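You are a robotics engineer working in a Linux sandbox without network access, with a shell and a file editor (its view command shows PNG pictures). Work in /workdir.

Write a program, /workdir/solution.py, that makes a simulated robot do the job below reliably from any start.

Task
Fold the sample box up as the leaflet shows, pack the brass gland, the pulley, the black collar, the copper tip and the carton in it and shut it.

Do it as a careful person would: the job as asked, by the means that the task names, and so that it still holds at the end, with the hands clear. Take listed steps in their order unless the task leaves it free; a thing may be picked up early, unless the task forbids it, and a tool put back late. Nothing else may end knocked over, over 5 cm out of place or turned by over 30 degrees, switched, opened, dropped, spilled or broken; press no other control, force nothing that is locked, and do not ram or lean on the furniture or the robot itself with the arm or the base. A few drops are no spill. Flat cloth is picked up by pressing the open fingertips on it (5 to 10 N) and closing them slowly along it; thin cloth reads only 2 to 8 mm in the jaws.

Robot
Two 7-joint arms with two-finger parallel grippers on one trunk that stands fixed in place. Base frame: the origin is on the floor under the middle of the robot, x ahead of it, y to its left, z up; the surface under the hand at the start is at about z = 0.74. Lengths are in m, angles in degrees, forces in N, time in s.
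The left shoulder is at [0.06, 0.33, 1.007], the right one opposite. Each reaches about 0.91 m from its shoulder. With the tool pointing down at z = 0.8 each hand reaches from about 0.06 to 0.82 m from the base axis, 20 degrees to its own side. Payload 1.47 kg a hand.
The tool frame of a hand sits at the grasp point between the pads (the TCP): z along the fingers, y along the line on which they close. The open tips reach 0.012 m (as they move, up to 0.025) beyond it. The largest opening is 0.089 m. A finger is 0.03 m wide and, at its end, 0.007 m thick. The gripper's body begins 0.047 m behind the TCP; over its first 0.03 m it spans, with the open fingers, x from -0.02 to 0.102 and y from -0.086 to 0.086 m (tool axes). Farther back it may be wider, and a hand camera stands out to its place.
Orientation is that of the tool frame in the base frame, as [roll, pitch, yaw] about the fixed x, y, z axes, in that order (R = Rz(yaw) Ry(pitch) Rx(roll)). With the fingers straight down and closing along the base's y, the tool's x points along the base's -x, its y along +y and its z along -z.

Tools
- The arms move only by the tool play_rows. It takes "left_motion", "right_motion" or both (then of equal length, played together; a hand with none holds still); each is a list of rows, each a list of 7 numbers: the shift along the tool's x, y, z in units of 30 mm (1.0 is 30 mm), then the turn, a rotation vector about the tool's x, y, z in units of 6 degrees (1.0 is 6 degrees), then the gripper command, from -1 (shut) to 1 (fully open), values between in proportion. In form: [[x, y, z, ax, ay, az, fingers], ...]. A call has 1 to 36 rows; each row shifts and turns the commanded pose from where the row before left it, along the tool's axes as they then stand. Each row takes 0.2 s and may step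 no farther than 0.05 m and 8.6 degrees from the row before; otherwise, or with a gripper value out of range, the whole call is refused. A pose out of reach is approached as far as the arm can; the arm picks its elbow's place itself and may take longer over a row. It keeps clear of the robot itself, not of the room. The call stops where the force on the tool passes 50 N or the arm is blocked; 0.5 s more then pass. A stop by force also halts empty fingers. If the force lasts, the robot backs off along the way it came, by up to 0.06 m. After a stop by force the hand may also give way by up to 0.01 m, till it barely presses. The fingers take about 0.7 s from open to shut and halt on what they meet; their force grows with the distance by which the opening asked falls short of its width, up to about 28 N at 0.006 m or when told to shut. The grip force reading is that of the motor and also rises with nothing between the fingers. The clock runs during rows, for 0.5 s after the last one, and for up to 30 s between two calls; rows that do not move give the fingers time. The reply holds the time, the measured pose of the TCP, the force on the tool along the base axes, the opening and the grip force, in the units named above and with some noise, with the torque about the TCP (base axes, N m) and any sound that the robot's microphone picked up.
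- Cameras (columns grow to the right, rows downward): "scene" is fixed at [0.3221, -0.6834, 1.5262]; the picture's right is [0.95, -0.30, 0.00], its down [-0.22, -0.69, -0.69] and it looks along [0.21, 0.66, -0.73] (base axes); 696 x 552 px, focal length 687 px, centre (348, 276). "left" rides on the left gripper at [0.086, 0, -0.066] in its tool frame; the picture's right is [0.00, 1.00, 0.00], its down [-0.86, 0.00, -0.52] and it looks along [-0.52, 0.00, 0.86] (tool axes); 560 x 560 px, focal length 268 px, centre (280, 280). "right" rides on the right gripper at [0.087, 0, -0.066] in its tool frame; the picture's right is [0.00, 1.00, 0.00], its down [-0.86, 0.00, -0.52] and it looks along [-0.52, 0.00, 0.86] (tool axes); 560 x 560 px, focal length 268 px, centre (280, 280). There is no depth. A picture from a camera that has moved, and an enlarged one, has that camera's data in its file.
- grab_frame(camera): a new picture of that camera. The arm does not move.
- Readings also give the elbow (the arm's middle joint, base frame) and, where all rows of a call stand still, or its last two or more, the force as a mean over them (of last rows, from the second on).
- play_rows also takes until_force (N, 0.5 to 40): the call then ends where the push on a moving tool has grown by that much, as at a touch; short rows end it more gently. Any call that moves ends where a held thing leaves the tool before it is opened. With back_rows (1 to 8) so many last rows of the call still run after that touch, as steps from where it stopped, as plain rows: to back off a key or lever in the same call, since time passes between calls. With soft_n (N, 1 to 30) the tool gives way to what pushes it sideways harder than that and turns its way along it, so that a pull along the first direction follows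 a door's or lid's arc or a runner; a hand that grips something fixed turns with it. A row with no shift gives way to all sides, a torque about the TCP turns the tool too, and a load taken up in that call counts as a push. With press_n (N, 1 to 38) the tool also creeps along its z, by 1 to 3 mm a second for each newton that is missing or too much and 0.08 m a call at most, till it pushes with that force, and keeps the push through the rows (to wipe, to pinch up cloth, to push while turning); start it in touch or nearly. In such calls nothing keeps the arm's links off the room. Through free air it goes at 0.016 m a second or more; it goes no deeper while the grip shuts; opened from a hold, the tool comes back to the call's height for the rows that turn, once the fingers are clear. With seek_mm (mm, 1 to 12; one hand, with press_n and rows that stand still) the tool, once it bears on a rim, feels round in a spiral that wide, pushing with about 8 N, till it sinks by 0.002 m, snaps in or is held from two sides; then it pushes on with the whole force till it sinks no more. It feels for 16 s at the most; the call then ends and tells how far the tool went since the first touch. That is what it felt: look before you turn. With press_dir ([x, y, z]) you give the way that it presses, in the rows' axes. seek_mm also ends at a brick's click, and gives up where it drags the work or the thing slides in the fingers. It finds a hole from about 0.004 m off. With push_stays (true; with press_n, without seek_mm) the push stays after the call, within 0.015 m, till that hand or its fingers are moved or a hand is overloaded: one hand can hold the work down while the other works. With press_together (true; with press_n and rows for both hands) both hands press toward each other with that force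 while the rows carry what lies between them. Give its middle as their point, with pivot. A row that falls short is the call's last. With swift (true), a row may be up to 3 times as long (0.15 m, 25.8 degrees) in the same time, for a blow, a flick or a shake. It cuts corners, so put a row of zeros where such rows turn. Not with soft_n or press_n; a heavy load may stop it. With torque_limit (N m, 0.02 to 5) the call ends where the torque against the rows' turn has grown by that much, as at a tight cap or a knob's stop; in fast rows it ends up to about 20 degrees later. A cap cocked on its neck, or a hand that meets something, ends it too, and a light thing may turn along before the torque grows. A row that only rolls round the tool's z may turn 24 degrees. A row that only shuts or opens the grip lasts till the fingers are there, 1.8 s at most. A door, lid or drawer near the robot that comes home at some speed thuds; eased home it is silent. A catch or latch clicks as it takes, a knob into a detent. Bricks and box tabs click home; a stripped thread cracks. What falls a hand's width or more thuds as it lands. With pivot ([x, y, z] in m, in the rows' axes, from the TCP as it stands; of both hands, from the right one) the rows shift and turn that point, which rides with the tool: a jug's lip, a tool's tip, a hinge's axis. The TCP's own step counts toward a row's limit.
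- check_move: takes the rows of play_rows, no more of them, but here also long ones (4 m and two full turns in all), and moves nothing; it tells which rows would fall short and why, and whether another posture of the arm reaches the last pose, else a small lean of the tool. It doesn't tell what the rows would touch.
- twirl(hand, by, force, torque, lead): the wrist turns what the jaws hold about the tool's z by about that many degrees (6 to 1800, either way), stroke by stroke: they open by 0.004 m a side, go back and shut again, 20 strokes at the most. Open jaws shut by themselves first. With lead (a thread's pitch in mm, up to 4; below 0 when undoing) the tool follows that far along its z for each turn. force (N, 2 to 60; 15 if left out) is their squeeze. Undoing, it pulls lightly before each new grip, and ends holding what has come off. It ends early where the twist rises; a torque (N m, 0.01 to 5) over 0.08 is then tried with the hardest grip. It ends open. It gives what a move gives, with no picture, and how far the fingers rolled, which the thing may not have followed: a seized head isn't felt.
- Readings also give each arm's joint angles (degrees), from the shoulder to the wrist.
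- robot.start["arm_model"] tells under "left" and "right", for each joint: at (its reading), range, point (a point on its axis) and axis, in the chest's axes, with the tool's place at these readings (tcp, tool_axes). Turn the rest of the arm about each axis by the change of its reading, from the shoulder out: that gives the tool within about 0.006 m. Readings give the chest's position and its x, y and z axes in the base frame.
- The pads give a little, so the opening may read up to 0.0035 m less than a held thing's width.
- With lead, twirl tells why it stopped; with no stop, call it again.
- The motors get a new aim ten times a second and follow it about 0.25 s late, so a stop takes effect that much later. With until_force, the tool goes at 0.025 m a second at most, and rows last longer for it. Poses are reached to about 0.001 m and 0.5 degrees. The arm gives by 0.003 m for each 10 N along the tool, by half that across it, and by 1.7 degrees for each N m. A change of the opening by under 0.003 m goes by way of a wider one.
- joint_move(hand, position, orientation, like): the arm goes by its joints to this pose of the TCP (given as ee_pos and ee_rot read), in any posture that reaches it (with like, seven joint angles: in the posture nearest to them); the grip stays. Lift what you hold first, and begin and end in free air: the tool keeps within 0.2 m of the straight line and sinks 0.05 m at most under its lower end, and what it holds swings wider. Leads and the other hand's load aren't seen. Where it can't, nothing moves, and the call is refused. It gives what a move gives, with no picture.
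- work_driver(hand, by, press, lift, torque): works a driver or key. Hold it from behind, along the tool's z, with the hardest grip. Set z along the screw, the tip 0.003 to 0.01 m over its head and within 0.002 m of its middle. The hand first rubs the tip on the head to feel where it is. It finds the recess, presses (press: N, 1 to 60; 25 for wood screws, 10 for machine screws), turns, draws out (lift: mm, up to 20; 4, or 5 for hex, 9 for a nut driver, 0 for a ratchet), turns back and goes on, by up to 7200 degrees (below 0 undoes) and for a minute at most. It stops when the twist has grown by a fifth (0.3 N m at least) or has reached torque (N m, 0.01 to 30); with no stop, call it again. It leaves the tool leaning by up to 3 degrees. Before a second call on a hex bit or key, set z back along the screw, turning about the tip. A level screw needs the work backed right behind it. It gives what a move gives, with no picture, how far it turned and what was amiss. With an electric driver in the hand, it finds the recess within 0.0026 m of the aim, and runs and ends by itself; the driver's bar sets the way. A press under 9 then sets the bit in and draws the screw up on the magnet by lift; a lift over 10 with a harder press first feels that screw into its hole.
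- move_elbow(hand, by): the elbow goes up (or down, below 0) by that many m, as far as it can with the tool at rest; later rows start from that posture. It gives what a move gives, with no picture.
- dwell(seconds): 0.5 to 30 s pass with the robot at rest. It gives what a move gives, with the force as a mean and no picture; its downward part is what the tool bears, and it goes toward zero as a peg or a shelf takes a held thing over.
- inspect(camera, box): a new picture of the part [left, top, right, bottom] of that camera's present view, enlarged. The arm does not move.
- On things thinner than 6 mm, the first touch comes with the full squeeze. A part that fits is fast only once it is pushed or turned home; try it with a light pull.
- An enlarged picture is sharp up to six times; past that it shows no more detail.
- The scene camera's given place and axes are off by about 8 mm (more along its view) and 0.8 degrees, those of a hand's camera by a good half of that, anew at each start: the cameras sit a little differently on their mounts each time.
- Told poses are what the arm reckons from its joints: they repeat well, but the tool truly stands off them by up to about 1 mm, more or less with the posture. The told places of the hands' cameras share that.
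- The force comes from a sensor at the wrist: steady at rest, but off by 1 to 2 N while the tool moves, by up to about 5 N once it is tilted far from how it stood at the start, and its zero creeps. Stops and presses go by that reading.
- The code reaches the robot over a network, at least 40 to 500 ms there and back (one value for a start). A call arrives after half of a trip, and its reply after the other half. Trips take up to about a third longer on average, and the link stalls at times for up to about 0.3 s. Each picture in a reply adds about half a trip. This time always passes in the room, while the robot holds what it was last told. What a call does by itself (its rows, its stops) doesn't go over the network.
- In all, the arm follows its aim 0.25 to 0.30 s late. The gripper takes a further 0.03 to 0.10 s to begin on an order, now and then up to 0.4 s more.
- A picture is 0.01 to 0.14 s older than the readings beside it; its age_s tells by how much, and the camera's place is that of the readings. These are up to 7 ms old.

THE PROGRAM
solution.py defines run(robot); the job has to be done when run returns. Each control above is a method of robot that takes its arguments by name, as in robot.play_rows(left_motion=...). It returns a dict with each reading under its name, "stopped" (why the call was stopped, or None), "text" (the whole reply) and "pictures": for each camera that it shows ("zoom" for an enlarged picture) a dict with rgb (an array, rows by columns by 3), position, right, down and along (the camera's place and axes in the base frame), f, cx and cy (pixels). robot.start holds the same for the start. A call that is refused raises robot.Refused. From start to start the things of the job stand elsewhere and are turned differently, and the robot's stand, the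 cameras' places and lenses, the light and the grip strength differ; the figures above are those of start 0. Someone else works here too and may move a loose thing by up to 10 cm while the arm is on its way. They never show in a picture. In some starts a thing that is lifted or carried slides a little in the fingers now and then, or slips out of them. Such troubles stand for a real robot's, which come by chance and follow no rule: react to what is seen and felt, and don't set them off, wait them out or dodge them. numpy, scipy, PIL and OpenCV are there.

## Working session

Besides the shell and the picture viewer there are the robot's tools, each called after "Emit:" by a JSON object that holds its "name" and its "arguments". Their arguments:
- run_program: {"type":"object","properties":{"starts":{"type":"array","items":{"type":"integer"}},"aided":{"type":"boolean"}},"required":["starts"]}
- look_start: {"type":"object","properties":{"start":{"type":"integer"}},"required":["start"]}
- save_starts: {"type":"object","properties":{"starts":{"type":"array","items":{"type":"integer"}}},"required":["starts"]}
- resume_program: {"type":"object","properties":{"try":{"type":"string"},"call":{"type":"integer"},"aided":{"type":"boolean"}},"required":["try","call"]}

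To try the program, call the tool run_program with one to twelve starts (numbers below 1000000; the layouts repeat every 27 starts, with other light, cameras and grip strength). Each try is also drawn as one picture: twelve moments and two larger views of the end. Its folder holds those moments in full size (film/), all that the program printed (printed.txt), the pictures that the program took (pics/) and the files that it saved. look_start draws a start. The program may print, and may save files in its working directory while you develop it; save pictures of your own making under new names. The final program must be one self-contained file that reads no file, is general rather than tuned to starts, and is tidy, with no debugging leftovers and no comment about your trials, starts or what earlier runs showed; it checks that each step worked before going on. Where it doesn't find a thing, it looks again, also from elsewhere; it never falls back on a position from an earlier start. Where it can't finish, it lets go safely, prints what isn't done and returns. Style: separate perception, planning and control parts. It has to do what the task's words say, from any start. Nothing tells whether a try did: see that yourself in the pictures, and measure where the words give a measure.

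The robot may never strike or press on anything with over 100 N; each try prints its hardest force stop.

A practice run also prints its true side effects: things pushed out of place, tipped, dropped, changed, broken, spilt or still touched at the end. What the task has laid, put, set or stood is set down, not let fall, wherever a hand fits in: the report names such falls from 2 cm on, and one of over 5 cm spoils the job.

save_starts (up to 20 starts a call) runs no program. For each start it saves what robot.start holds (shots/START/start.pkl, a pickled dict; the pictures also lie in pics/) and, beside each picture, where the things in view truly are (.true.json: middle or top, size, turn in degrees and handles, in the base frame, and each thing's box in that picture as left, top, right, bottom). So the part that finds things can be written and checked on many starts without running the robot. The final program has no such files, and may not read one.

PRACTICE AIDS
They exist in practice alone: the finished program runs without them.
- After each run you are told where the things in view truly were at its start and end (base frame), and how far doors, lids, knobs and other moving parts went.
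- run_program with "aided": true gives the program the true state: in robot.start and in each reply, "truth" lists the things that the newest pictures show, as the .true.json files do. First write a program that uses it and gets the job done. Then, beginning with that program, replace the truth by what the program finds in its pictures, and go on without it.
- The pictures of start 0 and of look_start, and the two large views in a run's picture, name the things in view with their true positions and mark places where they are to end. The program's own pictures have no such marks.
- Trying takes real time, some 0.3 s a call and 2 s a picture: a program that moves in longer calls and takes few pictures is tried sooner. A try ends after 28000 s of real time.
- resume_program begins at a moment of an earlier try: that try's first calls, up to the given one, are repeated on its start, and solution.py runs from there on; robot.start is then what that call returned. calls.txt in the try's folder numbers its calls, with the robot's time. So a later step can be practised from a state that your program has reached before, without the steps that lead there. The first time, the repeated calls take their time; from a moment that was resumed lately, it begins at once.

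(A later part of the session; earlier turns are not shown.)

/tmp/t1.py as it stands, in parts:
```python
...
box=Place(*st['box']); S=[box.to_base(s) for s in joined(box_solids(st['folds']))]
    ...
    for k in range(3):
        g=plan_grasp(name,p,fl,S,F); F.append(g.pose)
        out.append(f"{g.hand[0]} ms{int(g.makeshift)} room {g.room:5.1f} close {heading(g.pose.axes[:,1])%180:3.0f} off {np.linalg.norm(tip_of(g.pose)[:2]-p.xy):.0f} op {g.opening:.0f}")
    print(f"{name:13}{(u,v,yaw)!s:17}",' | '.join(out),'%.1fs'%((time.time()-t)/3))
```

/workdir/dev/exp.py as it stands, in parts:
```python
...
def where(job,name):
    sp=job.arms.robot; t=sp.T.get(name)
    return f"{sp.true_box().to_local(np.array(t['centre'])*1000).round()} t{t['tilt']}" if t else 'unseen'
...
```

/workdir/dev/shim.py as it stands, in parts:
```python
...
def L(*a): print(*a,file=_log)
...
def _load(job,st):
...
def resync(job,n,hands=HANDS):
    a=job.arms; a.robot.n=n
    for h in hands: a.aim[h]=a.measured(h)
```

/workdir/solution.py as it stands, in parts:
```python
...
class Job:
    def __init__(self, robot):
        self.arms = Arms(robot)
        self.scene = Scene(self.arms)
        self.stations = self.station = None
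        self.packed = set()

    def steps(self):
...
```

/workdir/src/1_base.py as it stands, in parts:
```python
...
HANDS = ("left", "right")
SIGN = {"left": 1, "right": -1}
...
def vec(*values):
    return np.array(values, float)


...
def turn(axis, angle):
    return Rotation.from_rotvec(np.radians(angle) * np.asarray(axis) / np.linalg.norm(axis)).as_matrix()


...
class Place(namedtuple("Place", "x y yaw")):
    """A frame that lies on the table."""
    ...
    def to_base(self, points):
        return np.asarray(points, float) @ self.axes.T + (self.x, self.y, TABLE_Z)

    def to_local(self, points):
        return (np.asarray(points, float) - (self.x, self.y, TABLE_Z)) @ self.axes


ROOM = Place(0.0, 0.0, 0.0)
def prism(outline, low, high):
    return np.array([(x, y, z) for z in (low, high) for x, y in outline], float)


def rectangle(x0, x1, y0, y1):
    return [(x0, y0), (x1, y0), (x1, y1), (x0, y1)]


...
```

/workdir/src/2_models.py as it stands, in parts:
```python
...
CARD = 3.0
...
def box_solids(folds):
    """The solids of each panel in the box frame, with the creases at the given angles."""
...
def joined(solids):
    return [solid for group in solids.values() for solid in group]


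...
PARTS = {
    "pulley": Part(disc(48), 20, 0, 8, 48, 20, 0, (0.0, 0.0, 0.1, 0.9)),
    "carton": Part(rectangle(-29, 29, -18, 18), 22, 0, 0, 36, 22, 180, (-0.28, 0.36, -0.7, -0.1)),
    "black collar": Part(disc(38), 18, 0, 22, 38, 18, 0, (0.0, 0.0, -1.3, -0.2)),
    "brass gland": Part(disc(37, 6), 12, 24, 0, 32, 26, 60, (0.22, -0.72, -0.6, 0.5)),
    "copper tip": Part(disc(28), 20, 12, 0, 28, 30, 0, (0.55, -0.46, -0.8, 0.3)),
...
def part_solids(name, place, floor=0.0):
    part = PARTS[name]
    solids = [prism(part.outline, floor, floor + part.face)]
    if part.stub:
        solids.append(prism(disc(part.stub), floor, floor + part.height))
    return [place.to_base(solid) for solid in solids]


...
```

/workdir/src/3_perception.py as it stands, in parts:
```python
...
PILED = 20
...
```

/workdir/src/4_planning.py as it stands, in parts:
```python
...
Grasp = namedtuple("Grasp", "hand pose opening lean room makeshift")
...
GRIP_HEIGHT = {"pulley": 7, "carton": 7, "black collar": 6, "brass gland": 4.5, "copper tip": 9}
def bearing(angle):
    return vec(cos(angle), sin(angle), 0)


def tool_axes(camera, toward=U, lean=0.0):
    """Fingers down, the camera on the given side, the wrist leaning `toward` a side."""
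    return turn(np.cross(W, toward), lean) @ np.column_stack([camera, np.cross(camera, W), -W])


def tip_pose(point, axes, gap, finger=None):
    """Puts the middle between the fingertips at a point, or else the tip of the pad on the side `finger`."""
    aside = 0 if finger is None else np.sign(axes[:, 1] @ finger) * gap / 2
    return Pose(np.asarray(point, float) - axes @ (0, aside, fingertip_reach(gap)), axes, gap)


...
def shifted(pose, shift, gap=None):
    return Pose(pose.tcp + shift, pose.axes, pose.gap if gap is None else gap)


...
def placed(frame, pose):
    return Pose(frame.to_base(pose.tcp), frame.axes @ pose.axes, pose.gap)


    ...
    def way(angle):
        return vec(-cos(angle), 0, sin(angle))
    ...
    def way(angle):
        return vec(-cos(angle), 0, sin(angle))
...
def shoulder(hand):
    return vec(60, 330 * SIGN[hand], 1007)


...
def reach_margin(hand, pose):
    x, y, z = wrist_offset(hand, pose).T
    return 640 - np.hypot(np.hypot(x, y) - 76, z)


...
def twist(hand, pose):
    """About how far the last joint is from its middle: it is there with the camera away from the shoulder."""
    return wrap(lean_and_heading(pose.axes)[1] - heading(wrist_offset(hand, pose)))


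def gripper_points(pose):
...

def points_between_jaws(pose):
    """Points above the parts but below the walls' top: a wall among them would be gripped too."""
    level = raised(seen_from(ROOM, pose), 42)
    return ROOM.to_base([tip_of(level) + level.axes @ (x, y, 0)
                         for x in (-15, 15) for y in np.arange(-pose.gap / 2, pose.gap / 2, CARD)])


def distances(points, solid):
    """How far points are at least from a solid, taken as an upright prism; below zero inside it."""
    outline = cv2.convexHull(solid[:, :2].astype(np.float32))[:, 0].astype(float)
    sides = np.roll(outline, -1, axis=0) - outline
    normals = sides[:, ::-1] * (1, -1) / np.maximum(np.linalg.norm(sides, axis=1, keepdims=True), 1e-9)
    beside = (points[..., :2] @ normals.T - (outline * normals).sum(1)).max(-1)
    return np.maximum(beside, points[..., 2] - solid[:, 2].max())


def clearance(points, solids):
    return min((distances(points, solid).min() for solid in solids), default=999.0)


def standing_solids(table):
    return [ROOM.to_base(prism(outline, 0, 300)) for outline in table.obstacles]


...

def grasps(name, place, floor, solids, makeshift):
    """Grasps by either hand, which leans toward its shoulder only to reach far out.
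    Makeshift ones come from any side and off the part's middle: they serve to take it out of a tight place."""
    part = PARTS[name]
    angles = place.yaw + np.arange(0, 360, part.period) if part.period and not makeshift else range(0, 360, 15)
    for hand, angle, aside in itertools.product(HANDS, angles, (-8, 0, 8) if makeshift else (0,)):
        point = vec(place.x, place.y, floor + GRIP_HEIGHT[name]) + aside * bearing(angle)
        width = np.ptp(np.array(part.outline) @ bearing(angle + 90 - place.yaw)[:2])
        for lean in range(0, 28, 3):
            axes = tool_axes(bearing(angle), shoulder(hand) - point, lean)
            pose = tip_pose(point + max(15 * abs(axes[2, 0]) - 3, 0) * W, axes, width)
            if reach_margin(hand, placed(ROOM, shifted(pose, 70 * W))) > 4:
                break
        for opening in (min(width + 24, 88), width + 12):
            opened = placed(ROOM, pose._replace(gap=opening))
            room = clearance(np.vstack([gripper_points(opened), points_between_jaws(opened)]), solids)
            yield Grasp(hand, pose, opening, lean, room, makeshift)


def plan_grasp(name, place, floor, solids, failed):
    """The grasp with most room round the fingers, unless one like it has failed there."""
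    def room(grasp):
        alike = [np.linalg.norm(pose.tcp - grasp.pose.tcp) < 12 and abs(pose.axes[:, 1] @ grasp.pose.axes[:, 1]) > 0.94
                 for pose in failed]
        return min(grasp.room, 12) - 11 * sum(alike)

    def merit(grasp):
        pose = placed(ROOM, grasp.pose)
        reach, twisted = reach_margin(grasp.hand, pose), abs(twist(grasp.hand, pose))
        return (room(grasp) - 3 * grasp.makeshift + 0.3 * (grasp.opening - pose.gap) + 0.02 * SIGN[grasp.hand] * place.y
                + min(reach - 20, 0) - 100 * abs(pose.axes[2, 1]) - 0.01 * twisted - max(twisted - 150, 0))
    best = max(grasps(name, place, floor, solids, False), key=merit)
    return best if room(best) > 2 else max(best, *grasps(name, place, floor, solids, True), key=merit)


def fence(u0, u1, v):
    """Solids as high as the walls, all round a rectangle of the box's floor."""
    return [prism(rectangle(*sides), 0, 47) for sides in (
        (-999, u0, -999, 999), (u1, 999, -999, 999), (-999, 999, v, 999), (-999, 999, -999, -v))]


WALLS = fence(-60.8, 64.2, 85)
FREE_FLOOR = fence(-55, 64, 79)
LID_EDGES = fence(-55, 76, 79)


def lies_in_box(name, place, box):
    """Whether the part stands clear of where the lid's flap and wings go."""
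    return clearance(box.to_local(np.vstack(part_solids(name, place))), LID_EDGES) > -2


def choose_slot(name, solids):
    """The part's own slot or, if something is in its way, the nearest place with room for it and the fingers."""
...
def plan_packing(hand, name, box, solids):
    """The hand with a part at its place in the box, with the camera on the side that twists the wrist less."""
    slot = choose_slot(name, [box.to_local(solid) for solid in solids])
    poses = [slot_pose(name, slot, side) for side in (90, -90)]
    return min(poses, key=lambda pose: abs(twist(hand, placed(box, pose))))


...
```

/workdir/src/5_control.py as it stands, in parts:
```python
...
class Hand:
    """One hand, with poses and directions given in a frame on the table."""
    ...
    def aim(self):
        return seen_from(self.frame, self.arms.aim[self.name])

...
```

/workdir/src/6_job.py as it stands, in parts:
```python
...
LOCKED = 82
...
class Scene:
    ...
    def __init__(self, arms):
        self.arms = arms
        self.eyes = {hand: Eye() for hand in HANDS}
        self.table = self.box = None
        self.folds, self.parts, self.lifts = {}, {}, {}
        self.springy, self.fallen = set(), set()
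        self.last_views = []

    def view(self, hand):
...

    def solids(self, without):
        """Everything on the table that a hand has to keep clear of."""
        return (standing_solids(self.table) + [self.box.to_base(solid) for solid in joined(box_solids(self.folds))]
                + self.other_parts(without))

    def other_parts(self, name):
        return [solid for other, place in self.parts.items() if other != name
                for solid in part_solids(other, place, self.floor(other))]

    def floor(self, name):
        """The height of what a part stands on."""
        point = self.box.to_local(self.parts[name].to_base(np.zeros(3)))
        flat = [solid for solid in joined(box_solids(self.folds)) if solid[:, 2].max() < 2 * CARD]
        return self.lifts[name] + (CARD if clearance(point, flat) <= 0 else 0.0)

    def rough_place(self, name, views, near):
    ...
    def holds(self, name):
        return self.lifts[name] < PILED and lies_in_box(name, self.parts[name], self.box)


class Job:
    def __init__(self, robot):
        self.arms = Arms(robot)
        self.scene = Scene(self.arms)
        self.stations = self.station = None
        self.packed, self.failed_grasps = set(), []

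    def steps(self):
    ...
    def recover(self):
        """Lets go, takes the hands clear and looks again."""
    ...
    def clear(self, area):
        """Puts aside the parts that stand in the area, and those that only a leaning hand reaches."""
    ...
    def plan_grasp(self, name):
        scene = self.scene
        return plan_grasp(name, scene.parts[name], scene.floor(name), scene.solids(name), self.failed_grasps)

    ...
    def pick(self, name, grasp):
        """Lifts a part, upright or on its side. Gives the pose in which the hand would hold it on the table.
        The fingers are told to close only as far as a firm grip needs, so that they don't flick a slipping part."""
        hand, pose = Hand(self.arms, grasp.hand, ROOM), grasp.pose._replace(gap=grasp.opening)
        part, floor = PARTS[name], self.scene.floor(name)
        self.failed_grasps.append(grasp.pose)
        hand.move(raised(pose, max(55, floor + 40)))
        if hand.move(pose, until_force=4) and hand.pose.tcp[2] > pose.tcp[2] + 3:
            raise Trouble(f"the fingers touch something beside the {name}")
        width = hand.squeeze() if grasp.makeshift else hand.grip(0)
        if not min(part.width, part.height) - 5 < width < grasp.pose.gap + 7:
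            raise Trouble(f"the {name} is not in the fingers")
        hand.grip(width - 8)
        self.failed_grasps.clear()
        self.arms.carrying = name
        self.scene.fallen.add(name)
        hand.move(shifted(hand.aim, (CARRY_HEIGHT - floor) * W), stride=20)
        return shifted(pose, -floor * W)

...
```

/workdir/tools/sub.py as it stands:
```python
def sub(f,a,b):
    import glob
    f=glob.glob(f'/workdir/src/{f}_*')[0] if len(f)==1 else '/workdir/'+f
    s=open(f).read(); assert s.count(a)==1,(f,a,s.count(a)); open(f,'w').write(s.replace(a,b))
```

```bash
cd /workdir && cat > /tmp/e2.py <<'EOF'
exec(open('/workdir/tools/sub.py').read())
s=open('/workdir/src/4_planning.py').read()
a=s.index('def points_between_jaws('); b=s.index('def distances(')
s=s[:a]+s[b:]
a=s.index('def grasps('); b=s.index('def fence(')
new='''def grasps(name, place, floor, solids, makeshift):
    """Grasps by either hand, which leans toward its shoulder only to reach far out. Makeshift ones serve to take
    a part out of a tight place: they come from any side, off the part's middle, and may lean that way."""
    part = PARTS[name]
    angles = place.yaw + np.arange(0, 360, part.period) if part.period and not makeshift else range(0, 360, 15)
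    offsets = ((-6, -18), (-8, 0), (0, 0), (8, 0), (6, 18)) if makeshift else ((0, 0),)
    for hand, angle, (aside, slant) in itertools.product(HANDS, angles, offsets):
        point = vec(place.x, place.y, floor + GRIP_HEIGHT[name]) + aside * bearing(angle)
        width = np.ptp(np.array(part.outline) @ bearing(angle + 90 - place.yaw)[:2])
        for lean in range(0, 28, 3):
            axes = turn(np.cross(W, shoulder(hand) - point), lean) @ tool_axes(bearing(angle), bearing(angle), slant)
            pose = tip_pose(point + max(15 * abs(axes[2, 0]) - 3, 0) * W, axes, width)
            if reach_margin(hand, placed(ROOM, shifted(pose, 70 * W))) > 4:
                break
        for opening in (min(width + 24, 88), width + 12):
            room = clearance(gripper_points(placed(ROOM, pose._replace(gap=opening))), solids)
            yield Grasp(hand, pose, opening, lean, room, makeshift)


def plan_grasp(name, place, floor, solids, failed):
    """The grasp with most room round the fingers, unless one like it has failed there."""
    def promise(grasp):
        alike = [np.linalg.norm(pose.tcp - grasp.pose.tcp) < 12 and abs(pose.axes[:, 1] @ grasp.pose.axes[:, 1]) > 0.94
                 for pose in failed]
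        return min(grasp.room, 12) + 2 * min(grasp.room - 1, 0) - 11 * sum(alike)

    def merit(grasp):
        pose = placed(ROOM, grasp.pose)
        reach, twisted = reach_margin(grasp.hand, pose), abs(twist(grasp.hand, pose))
        return (promise(grasp) + 0.3 * (grasp.opening - pose.gap) - grasp.makeshift * (3 + 20 * abs(pose.axes[2, 0]))
                + 0.02 * SIGN[grasp.hand] * place.y + min(reach - 20, 0) - 100 * abs(pose.axes[2, 1])
                - 0.01 * twisted - max(twisted - 150, 0))
    best = max(grasps(name, place, floor, solids, False), key=merit)
    return best if promise(best) > 2 else max(best, *grasps(name, place, floor, solids, True), key=merit)


'''
open('/workdir/src/4_planning.py','w').write(s[:a]+new+s[b:])
sub('4','''LID_EDGES = fence(-55, 76, 79)
''','''LID_EDGES = fence(-55, 76, 79)


def tray_solids(point):
    """The tray's thin walls as solids that no finger gets behind, seen from a point inside it or outside."""
    return WALLS if clearance(point, WALLS) > 0 else [prism(rectangle(-70.6, 67, -88, 88), 0, 47)]
''')
sub('6','''        """Everything on the table that a hand has to keep clear of."""
        return (standing_solids(self.table) + [self.box.to_base(solid) for solid in joined(box_solids(self.folds))]
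                + self.other_parts(without))
''','''        """Everything on the table that a hand has to keep clear of when it takes that part."""
        card = joined(box_solids(self.folds))
        if self.folds.get("front wall", 0) >= LOCKED:
            card += tray_solids(self.position_in_box(without))
        return standing_solids(self.table) + [self.box.to_base(solid) for solid in card] + self.other_parts(without)

    def position_in_box(self, name):
        return self.box.to_local(self.parts[name].to_base(np.zeros(3)))
''')
sub('6','''        point = self.box.to_local(self.parts[name].to_base(np.zeros(3)))
        flat = [solid for solid in joined(box_solids(self.folds)) if solid[:, 2].max() < 2 * CARD]
        return self.lifts[name] + (CARD if clearance(point, flat) <= 0 else 0.0)
''','''        flat = [solid for solid in joined(box_solids(self.folds)) if solid[:, 2].max() < 2 * CARD]
        return self.lifts[name] + (CARD if clearance(self.position_in_box(name), flat) <= 0 else 0.0)
''')
sub('6','def solids(self, without):','def solids(self, name):')
sub('6','self.position_in_box(without)','self.position_in_box(name)')
sub('6','self.other_parts(without)','self.other_parts(name)')
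EOF
python3 /tmp/e2.py; sed -i 's/g=plan_grasp(name,p,fl,S,F)/g=plan_grasp(name,p,fl,S+[box.to_base(s) for s in tray_solids(vec(u,v,0))],F)/; s/op {g.opening:.0f}/op {g.opening:.0f} sl{np.degrees(np.arcsin(g.pose.axes[2,0])):.0f}/' /tmp/t1.py; python3 /tmp/t1.py | tail -n +2
```

```text
carton       (25, -125, 152)   l ms1 room  13.5 close  15 off 8 op 88 sl0 | l ms1 room  13.3 close   0 off 8 op 88 sl0 | l ms1 room   9.9 close 165 off 8 op 88 sl0 0.5s
carton       (25, -107, 0)     l ms1 room  11.3 close   0 off 8 op 82 sl0 | l ms1 room  11.3 close   0 off 8 op 82 sl0 | l ms1 room  11.3 close   0 off 8 op 82 sl0 0.4s
carton       (25, -118, 90)    l ms0 room  14.4 close   0 off 0 op 60 sl0 | l ms1 room  12.7 close  15 off 6 op 74 sl-18 | l ms1 room  12.0 close 165 off 6 op 74 sl-18 0.3s
carton       (0, 122, 45)      l ms1 room  18.3 close   0 off 0 op 88 sl0 | l ms1 room  15.1 close 165 off 6 op 84 sl-18 | l ms1 room  18.3 close   0 off 0 op 88 sl0 0.6s
carton       (0, 115, 15)      l ms1 room  19.3 close   0 off 8 op 88 sl0 | l ms1 room   3.4 close   0 off 8 op 88 sl0 | l ms1 room  19.3 close   0 off 8 op 88 sl0 0.4s
copper tip   (-41, -102, 0)    l ms1 room   6.7 close   0 off 8 op 52 sl0 | l ms1 room   6.7 close   0 off 8 op 52 sl0 | l ms1 room   6.7 close   0 off 8 op 52 sl0 0.6s
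copper tip   (17, -103, 0)     l ms1 room   7.4 close   0 off 8 op 52 sl0 | l ms1 room   7.4 close   0 off 8 op 52 sl0 | l ms1 room   7.4 close   0 off 8 op 52 sl0 0.6s
copper tip   (60, -103, 0)     l ms1 room   7.1 close   0 off 6 op 52 sl-18 | l ms0 room  -0.5 close   0 off 0 op 52 sl0 | l ms1 room   7.1 close   0 off 6 op 52 sl-18 0.7s
copper tip   (85, -103, 0)     l ms1 room   7.1 close   0 off 6 op 52 sl-18 | l ms0 room  -0.5 close   0 off 0 op 52 sl0 | l ms1 room   7.1 close   0 off 6 op 52 sl-18 0.5s
copper tip   (-86, 0, 0)       l ms1 room   7.9 close  90 off 8 op 52 sl0 | l ms1 room   7.9 close  90 off 8 op 52 sl0 | l ms1 room   7.9 close  90 off 8 op 52 sl0 0.4s
brass gland  (0, 105, 0)       l ms1 room   9.4 close   0 off 8 op 61 sl0 | l ms1 room   9.4 close   0 off 8 op 61 sl0 | l ms1 room   9.4 close   0 off 8 op 61 sl0 0.4s
brass gland  (0, 107, 30)      l ms0 room   3.4 close   0 off 0 op 56 sl0 | l ms1 room  11.3 close 180 off 6 op 56 sl-18 | l ms0 room   3.4 close   0 off 0 op 56 sl0 0.3s
pulley       (0, 113, 0)       l ms0 room   9.3 close   0 off 0 op 72 sl0 | l ms1 room  17.8 close 180 off 6 op 72 sl-18 | l ms0 room   9.3 close   0 off 0 op 72 sl0 0.3s
black collar (0, 108, 0)       l ms0 room   4.4 close   0 off 0 op 62 sl0 | l ms1 room  12.5 close 180 off 6 op 62 sl-18 | l ms0 room   4.4 close   0 off 0 op 62 sl0 0.5s
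copper tip   (0, 71, 0)        l ms1 room   5.6 close   0 off 8 op 52 sl0 | l ms1 room   5.6 close   0 off 8 op 52 sl0 | l ms1 room   5.6 close   0 off 8 op 52 sl0 0.6s
copper tip   (-45, 71, 0)      l ms1 room -14.1 close  45 off 8 op 40 sl0 | l ms0 room -17.3 close   0 off 0 op 40 sl0 | l ms1 room -14.1 close  45 off 8 op 40 sl0 0.7s
copper tip   (-46, 50, 0)      l ms0 room  -5.1 close  90 off 0 op 40 sl0 | l ms1 room  -4.0 close  75 off 6 op 40 sl-18 | l ms0 room  -5.1 close  90 off 0 op 40 sl0 0.7s
carton       (0, 66, 0)        l ms1 room  -0.6 close   0 off 8 op 70 sl0 | l ms1 room  -4.5 close   0 off 8 op 82 sl0 | l ms1 room  -0.6 close   0 off 8 op 70 sl0 0.6s
carton       (0, 52, 40)       l ms1 room  -2.9 close 150 off 8 op 78 sl0 | l ms1 room  -3.3 close   0 off 8 op 88 sl0 | l ms1 room  -3.4 close   0 off 8 op 88 sl0 0.5s
pulley       (-36, -40, 0)     l ms1 room  -1.1 close 120 off 6 op 60 sl-18 | l ms0 room  -5.1 close  90 off 0 op 60 sl0 | l ms1 room  -1.1 close 120 off 6 op 60 sl-18 0.5s
pulley       (-20, -60, 0)     l ms1 room  -3.0 close 150 off 6 op 60 sl-18 | l ms0 room  -9.3 close   0 off 0 op 60 sl0 | l ms1 room  -3.0 close 150 off 6 op 60 sl-18 0.5s
black collar (-2, -57, 0)      l ms0 room   3.1 close   0 off 0 op 50 sl0 | l ms1 room   2.1 close   0 off 6 op 50 sl18 | l ms0 room   3.1 close   0 off 0 op 50 sl0 0.4s
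```

```bash
cd /workdir && cat > /tmp/e3.py <<'EOF'
exec(open('/workdir/tools/sub.py').read())
sub('4','''    for hand, angle, (aside, slant) in itertools.product(HANDS, angles, offsets):
        point = vec(place.x, place.y, floor + GRIP_HEIGHT[name]) + aside * bearing(angle)
''','''    height = floor + max(GRIP_HEIGHT[name], makeshift * (part.face - 10))
    for hand, angle, (aside, slant) in itertools.product(HANDS, angles, offsets):
        point = vec(place.x, place.y, height) + aside * bearing(angle)
''')
EOF
python3 /tmp/e3.py; python3 /tmp/t1.py | tail -n 8; grep -n "def put_in" -A 52 src/6_job.py
```

```text
copper tip   (0, 71, 0)        l ms1 room   5.6 close   0 off 8 op 52 sl0 | l ms1 room   5.6 close   0 off 8 op 52 sl0 | l ms1 room   5.6 close   0 off 8 op 52 sl0 0.5s
copper tip   (-45, 71, 0)      l ms1 room -14.1 close  45 off 8 op 40 sl0 | l ms0 room -17.3 close   0 off 0 op 40 sl0 | l ms1 room -14.1 close  45 off 8 op 40 sl0 0.5s
copper tip   (-46, 50, 0)      l ms0 room  -5.1 close  90 off 0 op 40 sl0 | l ms1 room  -4.0 close  75 off 6 op 40 sl-18 | l ms0 room  -5.1 close  90 off 0 op 40 sl0 0.5s
carton       (0, 66, 0)        l ms1 room  -0.3 close   0 off 0 op 82 sl0 | l ms1 room  -1.7 close   0 off 6 op 82 sl-18 | l ms1 room  -0.3 close   0 off 0 op 82 sl0 0.4s
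carton       (0, 52, 40)       l ms1 room   0.2 close   0 off 8 op 80 sl0 | l ms1 room   0.2 close   0 off 8 op 80 sl0 | l ms1 room  -0.2 close 150 off 8 op 66 sl0 0.4s
pulley       (-36, -40, 0)     l ms1 room  -1.1 close 120 off 6 op 60 sl-18 | l ms0 room  -5.1 close  90 off 0 op 60 sl0 | l ms1 room  -1.1 close 120 off 6 op 60 sl-18 0.5s
pulley       (-20, -60, 0)     l ms1 room  -4.0 close 150 off 6 op 72 sl-18 | l ms1 room  -9.0 close   0 off 8 op 72 sl0 | l ms1 room  -9.0 close   0 off 8 op 72 sl0 0.5s
black collar (-2, -57, 0)      l ms0 room   3.1 close   0 off 0 op 50 sl0 | l ms1 room   2.4 close 165 off 6 op 50 sl18 | l ms0 room   3.1 close   0 off 0 op 50 sl0 0.3s
540:    def put_in(self, name):
541-        """Takes a part into the box from the side, clear of the lid.
542-        One that has slid into the box is set down anew, if the fingers can get hold of it there."""
543-        scene, grasp = self.scene, self.approach(name)
544-        if scene.holds(name):
545-            self.packed.add(name)
546-            if grasp.room < 1:
547-                return
548-        if grasp.makeshift:
549-            pose = self.pick(name, grasp)
550-            self.packed.discard(name)
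551-            self.set_aside(grasp.hand, name, pose, work_area([self.station]))
552-            grasp = self.approach(name)
553-        hand, pose = Hand(self.arms, grasp.hand, scene.box), plan_packing(grasp.hand, name, scene.box,
554-                                                                          scene.other_parts(name))
555-        self.pick(name, grasp)
556-        self.packed.discard(name)
557-        if not self.put_down(hand, name, way_into_box(hand.aim, pose), pose):
558-            on_table = seen_from(ROOM, placed(scene.box, shifted(pose, -CARD * W)))
559-            self.set_aside(hand.name, name, on_table, work_area([self.station]))
560-            raise Trouble(f"the {name} does not go down into the box")
561-
562-    def pack(self, name):
563-        """Packs this part, and again any earlier one that is no longer seen in the box."""
564-        scene, due = self.scene, list(SLOTS)[:list(SLOTS).index(name) + 1]
565-        for part in due:
566-            if part not in self.packed:
567-                self.put_in(part)
568-                self.packed.add(part)
569-        self.watch()
570-        self.work_alone("left")
571-        self.arms.travel(scene.box, left=[look_in_pose()])
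572-        view = scene.view("left")
573-        for part in due:
574-            if not scene.spot(part, [view], scene.parts[part]) or not scene.holds(part):
575-                self.packed.remove(part)
576-        if len(self.packed) < len(due):
577-            raise Trouble("not seen in the box: " + ", ".join(part for part in due if part not in self.packed))
578-
579-    # --- shutting -----------------------------------------------------------------------------------------
580-
581-    def shut_lid(self):
582-        self.watch()
583-        pusher, holder = self.hands()
584-        folds = self.scene.folds
585-        if folds["back wall"] + folds.setdefault("lid", 0) > SHUT:
586-            return
587-        back, start = folds["back wall"], min(folds["back wall"] + folds["lid"], 120)
588-        way = [lid_push(np.interp(angle, (start, start + 69), (back, 89)), angle) for angle in np.arange(start, 137, 5)]
589-        holding, backstop = side_grip(holder.name, -25, 35, U, -45), backstop_pose()
590-        self.stand_by(left=way[0], right=holding)
591-        holder.pinch(holding, 30, CARD)
592-        pusher.travel(raised(pusher.aim, 190), raised(shifted(way[0], 22 * U), 190), shifted(way[0], 14 * U))
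```

```bash
cd /workdir && cat > /tmp/e4.py <<'EOF'
exec(open('/workdir/tools/sub.py').read())
sub('6','''        self.packed, self.failed_grasps = set(), []
''','''        self.packed = set()
''')
sub('6','''        self.springy, self.fallen = set(), set()
''','''        self.springy, self.fallen = set(), set()
        self.failed_grasps = {name: [] for name in PARTS}
''')
sub('6','scene.solids(name), self.failed_grasps)','scene.solids(name), scene.failed_grasps[name])')
sub('6','''        part, floor = PARTS[name], self.scene.floor(name)
        self.failed_grasps.append(grasp.pose)
''','''        part, floor, failed = PARTS[name], self.scene.floor(name), self.scene.failed_grasps[name]
        failed.append(grasp.pose)
''')
sub('6','''        self.failed_grasps.clear()
''','''        failed.clear()
''')
sub('6','''        return self.lifts[name] < PILED and lies_in_box(name, self.parts[name], self.box)
''','''        """Whether the part lies low in the tray and, unless it is stuck there, clear of the lid's flap and wings."""
        stuck = len(self.failed_grasps[name]) > 2 and clearance(self.position_in_box(name), WALLS) > 0
        outline = self.box.to_local(np.vstack(part_solids(name, self.parts[name])))
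        return self.lifts[name] < PILED and (stuck or clearance(outline, LID_EDGES) > -2)
''')
sub('4','''def lies_in_box(name, place, box):
    """Whether the part stands clear of where the lid's flap and wings go."""
    return clearance(box.to_local(np.vstack(part_solids(name, place))), LID_EDGES) > -2


''','')
sub('6','''        hand, pose = Hand(self.arms, grasp.hand, scene.box), plan_packing(grasp.hand, name, scene.box,
                                                                          scene.other_parts(name))
''','''        hand = Hand(self.arms, grasp.hand, scene.box)
        pose = plan_packing(grasp.hand, name, scene.box, scene.other_parts(name))
''')
EOF
python3 /tmp/e4.py; cat tools/build.py; grep -n "^## 1[4-9]" runs/111_start26/log.txt runs/111_start20/log.txt runs/111_start6/log.txt
```

```text
"""build.py final | build.py [stop=N] [from=RUN:STEP] [tries=N] [x=experiment.py]"""
import sys,glob,pickle,os
os.chdir('/workdir')
src=''.join(open(f).read() for f in sorted(glob.glob('src/*.py')))
if sys.argv[1:]!=['final']:
    o=dict(a.split('=') for a in sys.argv[1:]); state=None
    if 'from' in o:
        r,k=o['from'].split(':'); d=glob.glob(f'runs/{r}*')[0]; state=open(f'{d}/state{k}.pkl','rb').read(); print('resume',os.path.basename(d),'call',pickle.loads(state)['n'])
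    src+=f"\nMODEL_SRC={open('dev/model.py').read()!r}\nSTATE={state!r}\nSTOP={o.get('stop',99)}\nTRIES={o.get('tries','TRIES')}\n"+open('dev/shim.py').read()
    if 'x' in o: src+=open(o['x']).read()
open('solution.py','w').write(src); compile(src,'solution.py','exec')
runs/111_start26/log.txt:362:## 14 pack the pulley (resume at call 355)
runs/111_start26/log.txt:406:## 15 pack the carton (resume at call 397)
runs/111_start26/log.txt:446:## 16 pack the black collar (resume at call 434)
runs/111_start26/log.txt:595:## 17 pack the brass gland (resume at call 575)
runs/111_start26/log.txt:641:## 18 pack the copper tip (resume at call 616)
runs/111_start20/log.txt:323:## 14 pack the pulley (resume at call 316)
runs/111_start20/log.txt:367:## 15 pack the carton (resume at call 358)
runs/111_start6/log.txt:321:## 14 pack the pulley (resume at call 315)
runs/111_start6/log.txt:360:## 15 pack the carton (resume at call 352)
runs/111_start6/log.txt:395:## 16 pack the black collar (resume at call 384)
runs/111_start6/log.txt:440:## 17 pack the brass gland (resume at call 425)
runs/111_start6/log.txt:489:## 18 pack the copper tip (resume at call 469)
```

```bash
cd /workdir && grep -n -B1 "INJECT copper" runs/111_start26/log.txt runs/111_start6/log.txt | cut -c1-160; grep -n -B1 "INJECT carton" runs/111_start20/log.txt | cut -c1-160; tail -3 runs/111_start20/calls.txt | cut -c1-100; sed -n '369,370p' runs/111_start20/calls.txt | cut -c1-100
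cat > tools/multi.py <<'EOF'
"""multi.py RUN:STEP:CALL:TIME:PART ... -> dev/exp.py that picks its state by the robot's time"""
import sys,glob
S=[]
for a in sys.argv[1:]:
    r,k,n,t,p=a.split(':'); S.append((float(t),int(k),int(n),p,open(f'/workdir/runs/{r}/state{k}.pkl','rb').read()))
open('/workdir/dev/exp.py','w').write(open('/workdir/dev/drop.py').read()+f'''
MULTI={S!r}
def experiment(job):
    t,k,n,p,st=min(MULTI,key=lambda s:abs(s[0]-job.arms.reply['time_s'])); _load(job,pickle.loads(st)); resync(job,n); sc=job.scene
    for name in job.packed: sc.parts.setdefault(name,None)
    if p:
        name=[x for x in PARTS if p in x][0]; h=min(HANDS,key=lambda h:np.linalg.norm(job.arms.aim[h].tcp[:2]-sc.box.xy)); sc.parts[name]=Place(*job.arms.aim[h].tcp[:2],0); sc.fallen.add(name); job.recover()
    return k
_sl=Job.shut_lid
def shut_lid(self): L('PACKED',*[f'{{n[-6:]}} {{where(self,n)}};' for n in PARTS]); _sl(self)
Job.shut_lid=shut_lid
''')
EOF
```

```text
runs/111_start26/log.txt-653-627 1322s R(-9,-81,68)g40.0    box(-2,-0;-0.1)  
runs/111_start26/log.txt:654:INJECT copper tip [ -6. -94.  67.] speed 13 landed [  17. -105.   14.] t90
--
runs/111_start6/log.txt-506-485 900s R(-2,-64,68)g40.1    box(-1,-1;1.2)  
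runs/111_start6/log.txt:507:INJECT copper tip [  3. -98.  67.] speed 34 landed [ -41. -102.   15.] t0
379-369 687s R(26,-49,66)g48.1    box(2,0;-0.3)  
380:INJECT carton [ 27. -86.  64.] speed 37 landed [  25. -125.   11.] t0
493 906.9 s play_rows
494 908.1 s play_rows
495 911.4 s play_rows
369 687.0 s play_rows
370 688.0 s play_rows
```

```bash
cd /workdir && python3 tools/multi.py 111_start26:18:627:1322:tip 111_start6:18:485:900:tip 111_start20:15:369:687:carton && python3 tools/build.py x=dev/exp.py
```

```text
(no output)
```

Emit:
{"name": "resume_program", "arguments": {"try": "111_start20", "call": 369, "aided": true}}

```text
start 20: the program ran to its end; ended at 984 s after 171 calls; force stops 1, the hardest at 50 N; side effects: none; picture: runs/112_start20/film.png
truly, at the start (base frame, m): sample box middle [0.46, 0.094, 0.741], turned -61.0 degrees; brass gland middle [0.471, 0.378, 0.753], turned 68.0 degrees; sample box inside top [0.461, 0.095, 0.743], turned -61.0 degrees; pulley middle [0.315, 0.247, 0.75], turned -7.0 degrees; black collar middle [0.52, 0.296, 0.749], turned -111.0 degrees; copper tip middle [0.392, -0.175, 0.755], turned 2.0 degrees; carton middle [0.347, -0.244, 0.751], turned -57.0 degrees; sample box right front ear middle [0.429, -0.047, 0.741], turned to -0.0 degrees (shut 90.0, open 0.0); sample box right side middle [0.512, -0.002, 0.741], turned to 0.0 degrees (shut 90.0, open 0.0); sample box left side middle [0.407, 0.19, 0.741], turned to 0.0 degrees (shut 90.0, open 0.0); sample box left back ear middle [0.487, 0.233, 0.741], turned to 0.0 degrees (shut 90.0, open 0.0); sample box wall top middle [0.357, 0.037, 0.741], turned to -0.0 degrees (shut 90.0, open 0.0); sample box front wall middle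 [0.379, 0.05, 0.741], turned to -0.0 degrees (shut 90.0, open 0.0); sample box inner wall middle [0.334, 0.025, 0.741], turned to 0.0 degrees (shut 90.0, open 0.0); sample box left front ear middle [0.325, 0.144, 0.741], turned to -0.0 degrees (shut 90.0, open 0.0); sample box right back ear middle [0.592, 0.042, 0.741], turned to 0.0 degrees (shut 90.0, open 0.0)
truly, at the end (base frame, m): sample box left side middle [0.369, 0.266, 0.764], turned to 89.8 degrees (shut 90.0, open 0.0); sample box left lid wing middle [0.374, 0.262, 0.766], turned to 88.9 degrees (shut 90.0, open 0.0); sample box wall top middle [0.306, 0.177, 0.787], turned to 82.8 degrees (shut 90.0, open 0.0); sample box lid middle [0.379, 0.18, 0.783], turned to 95.6 degrees (shut 90.0, open 0.0); sample box inner wall middle [0.31, 0.177, 0.765], turned to 96.3 degrees (shut 90.0, open 0.0); sample box front wall middle [0.303, 0.177, 0.764], turned to 89.4 degrees (shut 90.0, open 0.0); sample box back wall middle [0.442, 0.183, 0.764], turned to 87.4 degrees (shut 90.0, open 0.0); sample box right side middle [0.375, 0.093, 0.764], turned to 89.8 degrees (shut 90.0, open 0.0); leaflet middle [0.7, -0.291, 0.873], turned -75.0 degrees
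truly, parts that move: sample box right front ear turns from 90 (shut) to 0 (open) degrees: -0 at the start, -23.4 to 172 on the way, 89.6 at the end; sample box right side turns from 90 (shut) to 0 (open) degrees: 0 at the start, 0 to 145.4 on the way, 89.8 at the end; sample box left side turns from 90 (shut) to 0 (open) degrees: 0 at the start, -0.1 to 145.6 on the way, 89.8 at the end; sample box left back ear turns from 90 (shut) to 0 (open) degrees: 0 at the start, -23.9 to 172 on the way, 89.4 at the end; sample box wall top turns from 90 (shut) to 0 (open) degrees: -0 at the start, -0 to 86.1 on the way, 82.8 at the end; sample box front wall turns from 90 (shut) to 0 (open) degrees: -0 at the start, -0.2 to 90.7 on the way, 89.4 at the end; sample box inner wall turns from 90 (shut) to 0 (open) degrees: 0 at the start, 0 to 126.9 on the way, 96.3 at the end; sample box left front ear turns from 90 (shut) to 0 (open) degrees: -0 at the start, -23.9 to 172 on the way, 89.6 at the end
pack the carton: the carton left the fingers
reached 20
```

Emit:
{"name": "resume_program", "arguments": {"try": "111_start26", "call": 627, "aided": true}}

```text
start 26: the program ran to its end; ended at 1613 s after 156 calls; force stops 1, the hardest at 50 N; side effects: none; picture: runs/113_start26/film.png
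truly, at the start (base frame, m): sample box middle [0.543, -0.082, 0.741], turned -69.0 degrees; brass gland middle [0.575, 0.136, 0.753], turned -2.0 degrees; sample box inside top [0.544, -0.081, 0.743], turned -69.0 degrees; pulley middle [0.639, 0.248, 0.75], turned -28.0 degrees; black collar middle [0.672, 0.139, 0.749], turned 113.0 degrees; copper tip middle [0.51, -0.294, 0.755], turned -1.0 degrees; carton middle [0.702, -0.254, 0.751], turned -69.0 degrees; sample box left side middle [0.503, 0.02, 0.741], turned to 0.0 degrees (shut 90.0, open 0.0); sample box inner wall middle [0.409, -0.133, 0.741], turned to -0.0 degrees (shut 90.0, open 0.0); sample box wall top middle [0.433, -0.124, 0.741], turned to -0.0 degrees (shut 90.0, open 0.0); sample box left front ear middle [0.416, -0.014, 0.741], turned to -0.0 degrees (shut 90.0, open 0.0); sample box front wall middle [0.457, -0.115, 0.741], turned to -0.0 degrees (shut 90.0, open 0.0); sample box left back ear middle [0.589, 0.053, 0.741], turned to 0.0 degrees (shut 90.0, open 0.0); sample box right front ear middle [0.494, -0.217, 0.741], turned to -0.0 degrees (shut 90.0, open 0.0); sample box left lid wing middle [0.676, 0.076, 0.741], turned to 0.0 degrees (shut 90.0, open 0.0); sample box right side middle [0.582, -0.184, 0.741], turned to 0.0 degrees (shut 90.0, open 0.0)
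truly, at the end (base frame, m): sample box middle [0.478, 0.079, 0.741], turned -90.0 degrees; sample box inside top [0.48, 0.079, 0.743], turned -90.0 degrees; sample box left side middle [0.478, 0.166, 0.764], turned to 90.2 degrees (shut 90.0, open 0.0); sample box left lid wing middle [0.483, 0.162, 0.767], turned to 89.6 degrees (shut 90.0, open 0.0); sample box wall top middle [0.412, 0.079, 0.787], turned to 82.1 degrees (shut 90.0, open 0.0); sample box front wall middle [0.409, 0.079, 0.764], turned to 89.4 degrees (shut 90.0, open 0.0); sample box inner wall middle [0.416, 0.079, 0.765], turned to 96.9 degrees (shut 90.0, open 0.0); sample box lid flap middle [0.42, 0.079, 0.763], turned to 84.7 degrees (shut 90.0, open 0.0); sample box lid middle [0.485, 0.079, 0.784], turned to 94.9 degrees (shut 90.0, open 0.0); sample box back wall middle [0.548, 0.08, 0.764], turned to 87.3 degrees (shut 90.0, open 0.0)
truly, parts that move: sample box left side turns from 90 (shut) to 0 (open) degrees: 0 at the start, 0 to 145.6 on the way, 90.2 at the end; sample box inner wall turns from 90 (shut) to 0 (open) degrees: -0 at the start, -0 to 127 on the way, 96.9 at the end; sample box wall top turns from 90 (shut) to 0 (open) degrees: -0 at the start, -0 to 87.3 on the way, 82.1 at the end; sample box left front ear turns from 90 (shut) to 0 (open) degrees: -0 at the start, -24 to 172 on the way, 89.6 at the end; sample box front wall turns from 90 (shut) to 0 (open) degrees: -0 at the start, -0.2 to 90.7 on the way, 89.4 at the end; sample box left back ear turns from 90 (shut) to 0 (open) degrees: 0 at the start, -23.9 to 172 on the way, 89.4 at the end; sample box right front ear turns from 90 (shut) to 0 (open) degrees: -0 at the start, -24.6 to 172 on the way,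 89.6 at the end; sample box left lid wing turns from 90 (shut) to 0 (open) degrees: 0 at the start, 0 to 172 on the way, 89.6 at the end
reached 20
```

Emit:
{"name": "resume_program", "arguments": {"try": "111_start6", "call": 485, "aided": true}}

```text
start 6: the program ran to its end; ended at 1258 s after 195 calls; force stops 0; side effects: sm pulley was dropped, not set down; picture: runs/114_start6/film.png
truly, at the start (base frame, m): sample box middle [0.576, 0.095, 0.741], turned -116.0 degrees; brass gland middle [0.592, 0.48, 0.753], turned 116.0 degrees; sample box inside top [0.577, 0.094, 0.743], turned -116.0 degrees; pulley middle [0.667, 0.413, 0.75], turned 156.0 degrees; black collar middle [0.51, 0.449, 0.749], turned 164.0 degrees; copper tip middle [0.617, -0.111, 0.755], turned 107.0 degrees; carton middle [0.53, -0.196, 0.751], turned -13.0 degrees; sample box right side middle [0.528, -0.004, 0.741], turned to 0.0 degrees (shut 90.0, open 0.0); sample box right front ear middle [0.443, 0.037, 0.741], turned to -0.0 degrees (shut 90.0, open 0.0); sample box right back ear middle [0.611, -0.043, 0.741], turned to 0.0 degrees (shut 90.0, open 0.0); sample box front wall middle [0.493, 0.135, 0.741], turned to -0.0 degrees (shut 90.0, open 0.0); sample box wall top middle [0.47, 0.146, 0.741], turned to -0.0 degrees (shut 90.0, open 0.0); sample box left front ear middle [0.538, 0.234, 0.741], turned to -0.0 degrees (shut 90.0, open 0.0); sample box inner wall middle [0.447, 0.157, 0.741], turned to 0.0 degrees (shut 90.0, open 0.0); sample box back wall middle [0.658, 0.055, 0.741], turned to -0.0 degrees (shut 90.0, open 0.0); sample box right lid wing middle [0.696, -0.073, 0.741], turned to 0.0 degrees (shut 90.0, open 0.0)
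truly, at the end (base frame, m): sample box inside top [0.447, 0.069, 0.743], turned -91.0 degrees; sample box left side middle [0.447, 0.156, 0.764], turned to 89.7 degrees (shut 90.0, open 0.0); sample box left lid wing middle [0.452, 0.152, 0.766], turned to 89.0 degrees (shut 90.0, open 0.0); sample box wall top middle [0.379, 0.071, 0.787], turned to 81.6 degrees (shut 90.0, open 0.0); sample box front wall middle [0.376, 0.071, 0.764], turned to 89.4 degrees (shut 90.0, open 0.0); sample box inner wall middle [0.383, 0.071, 0.765], turned to 97.4 degrees (shut 90.0, open 0.0); sample box lid flap middle [0.388, 0.071, 0.762], turned to 84.0 degrees (shut 90.0, open 0.0); sample box lid middle [0.452, 0.069, 0.783], turned to 95.6 degrees (shut 90.0, open 0.0); sample box back wall middle [0.516, 0.068, 0.764], turned to 87.4 degrees (shut 90.0, open 0.0); sample box right side middle [0.444, -0.017, 0.764], turned to 89.7 degrees (shut 90.0, open 0.0)
truly, parts that move: sample box right side turns from 90 (shut) to 0 (open) degrees: 0 at the start, 0 to 145.6 on the way, 89.7 at the end; sample box right front ear turns from 90 (shut) to 0 (open) degrees: -0 at the start, -23.6 to 172 on the way, 89.6 at the end; sample box right back ear turns from 90 (shut) to 0 (open) degrees: 0 at the start, -23.6 to 172 on the way, 89.4 at the end; sample box front wall turns from 90 (shut) to 0 (open) degrees: -0 at the start, -0.1 to 90.7 on the way, 89.4 at the end; sample box wall top turns from 90 (shut) to 0 (open) degrees: -0 at the start, -0 to 86 on the way, 81.6 at the end; sample box left front ear turns from 90 (shut) to 0 (open) degrees: -0 at the start, -24 to 172 on the way, 89.6 at the end; sample box inner wall turns from 90 (shut) to 0 (open) degrees: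 0 at the start, 0 to 124.7 on the way, 97.4 at the end; sample box back wall turns from 90 (shut) to 0 (open) degrees: -0 at the start, -0.2 to 90.6 on the way, 87.4 at the end
pack the copper tip: not seen in the box: copper tip
pack the copper tip: not seen in the box: copper tip
pack the copper tip: not seen in the box: copper tip
pack the copper tip: not seen in the box: copper tip
reached 20
```

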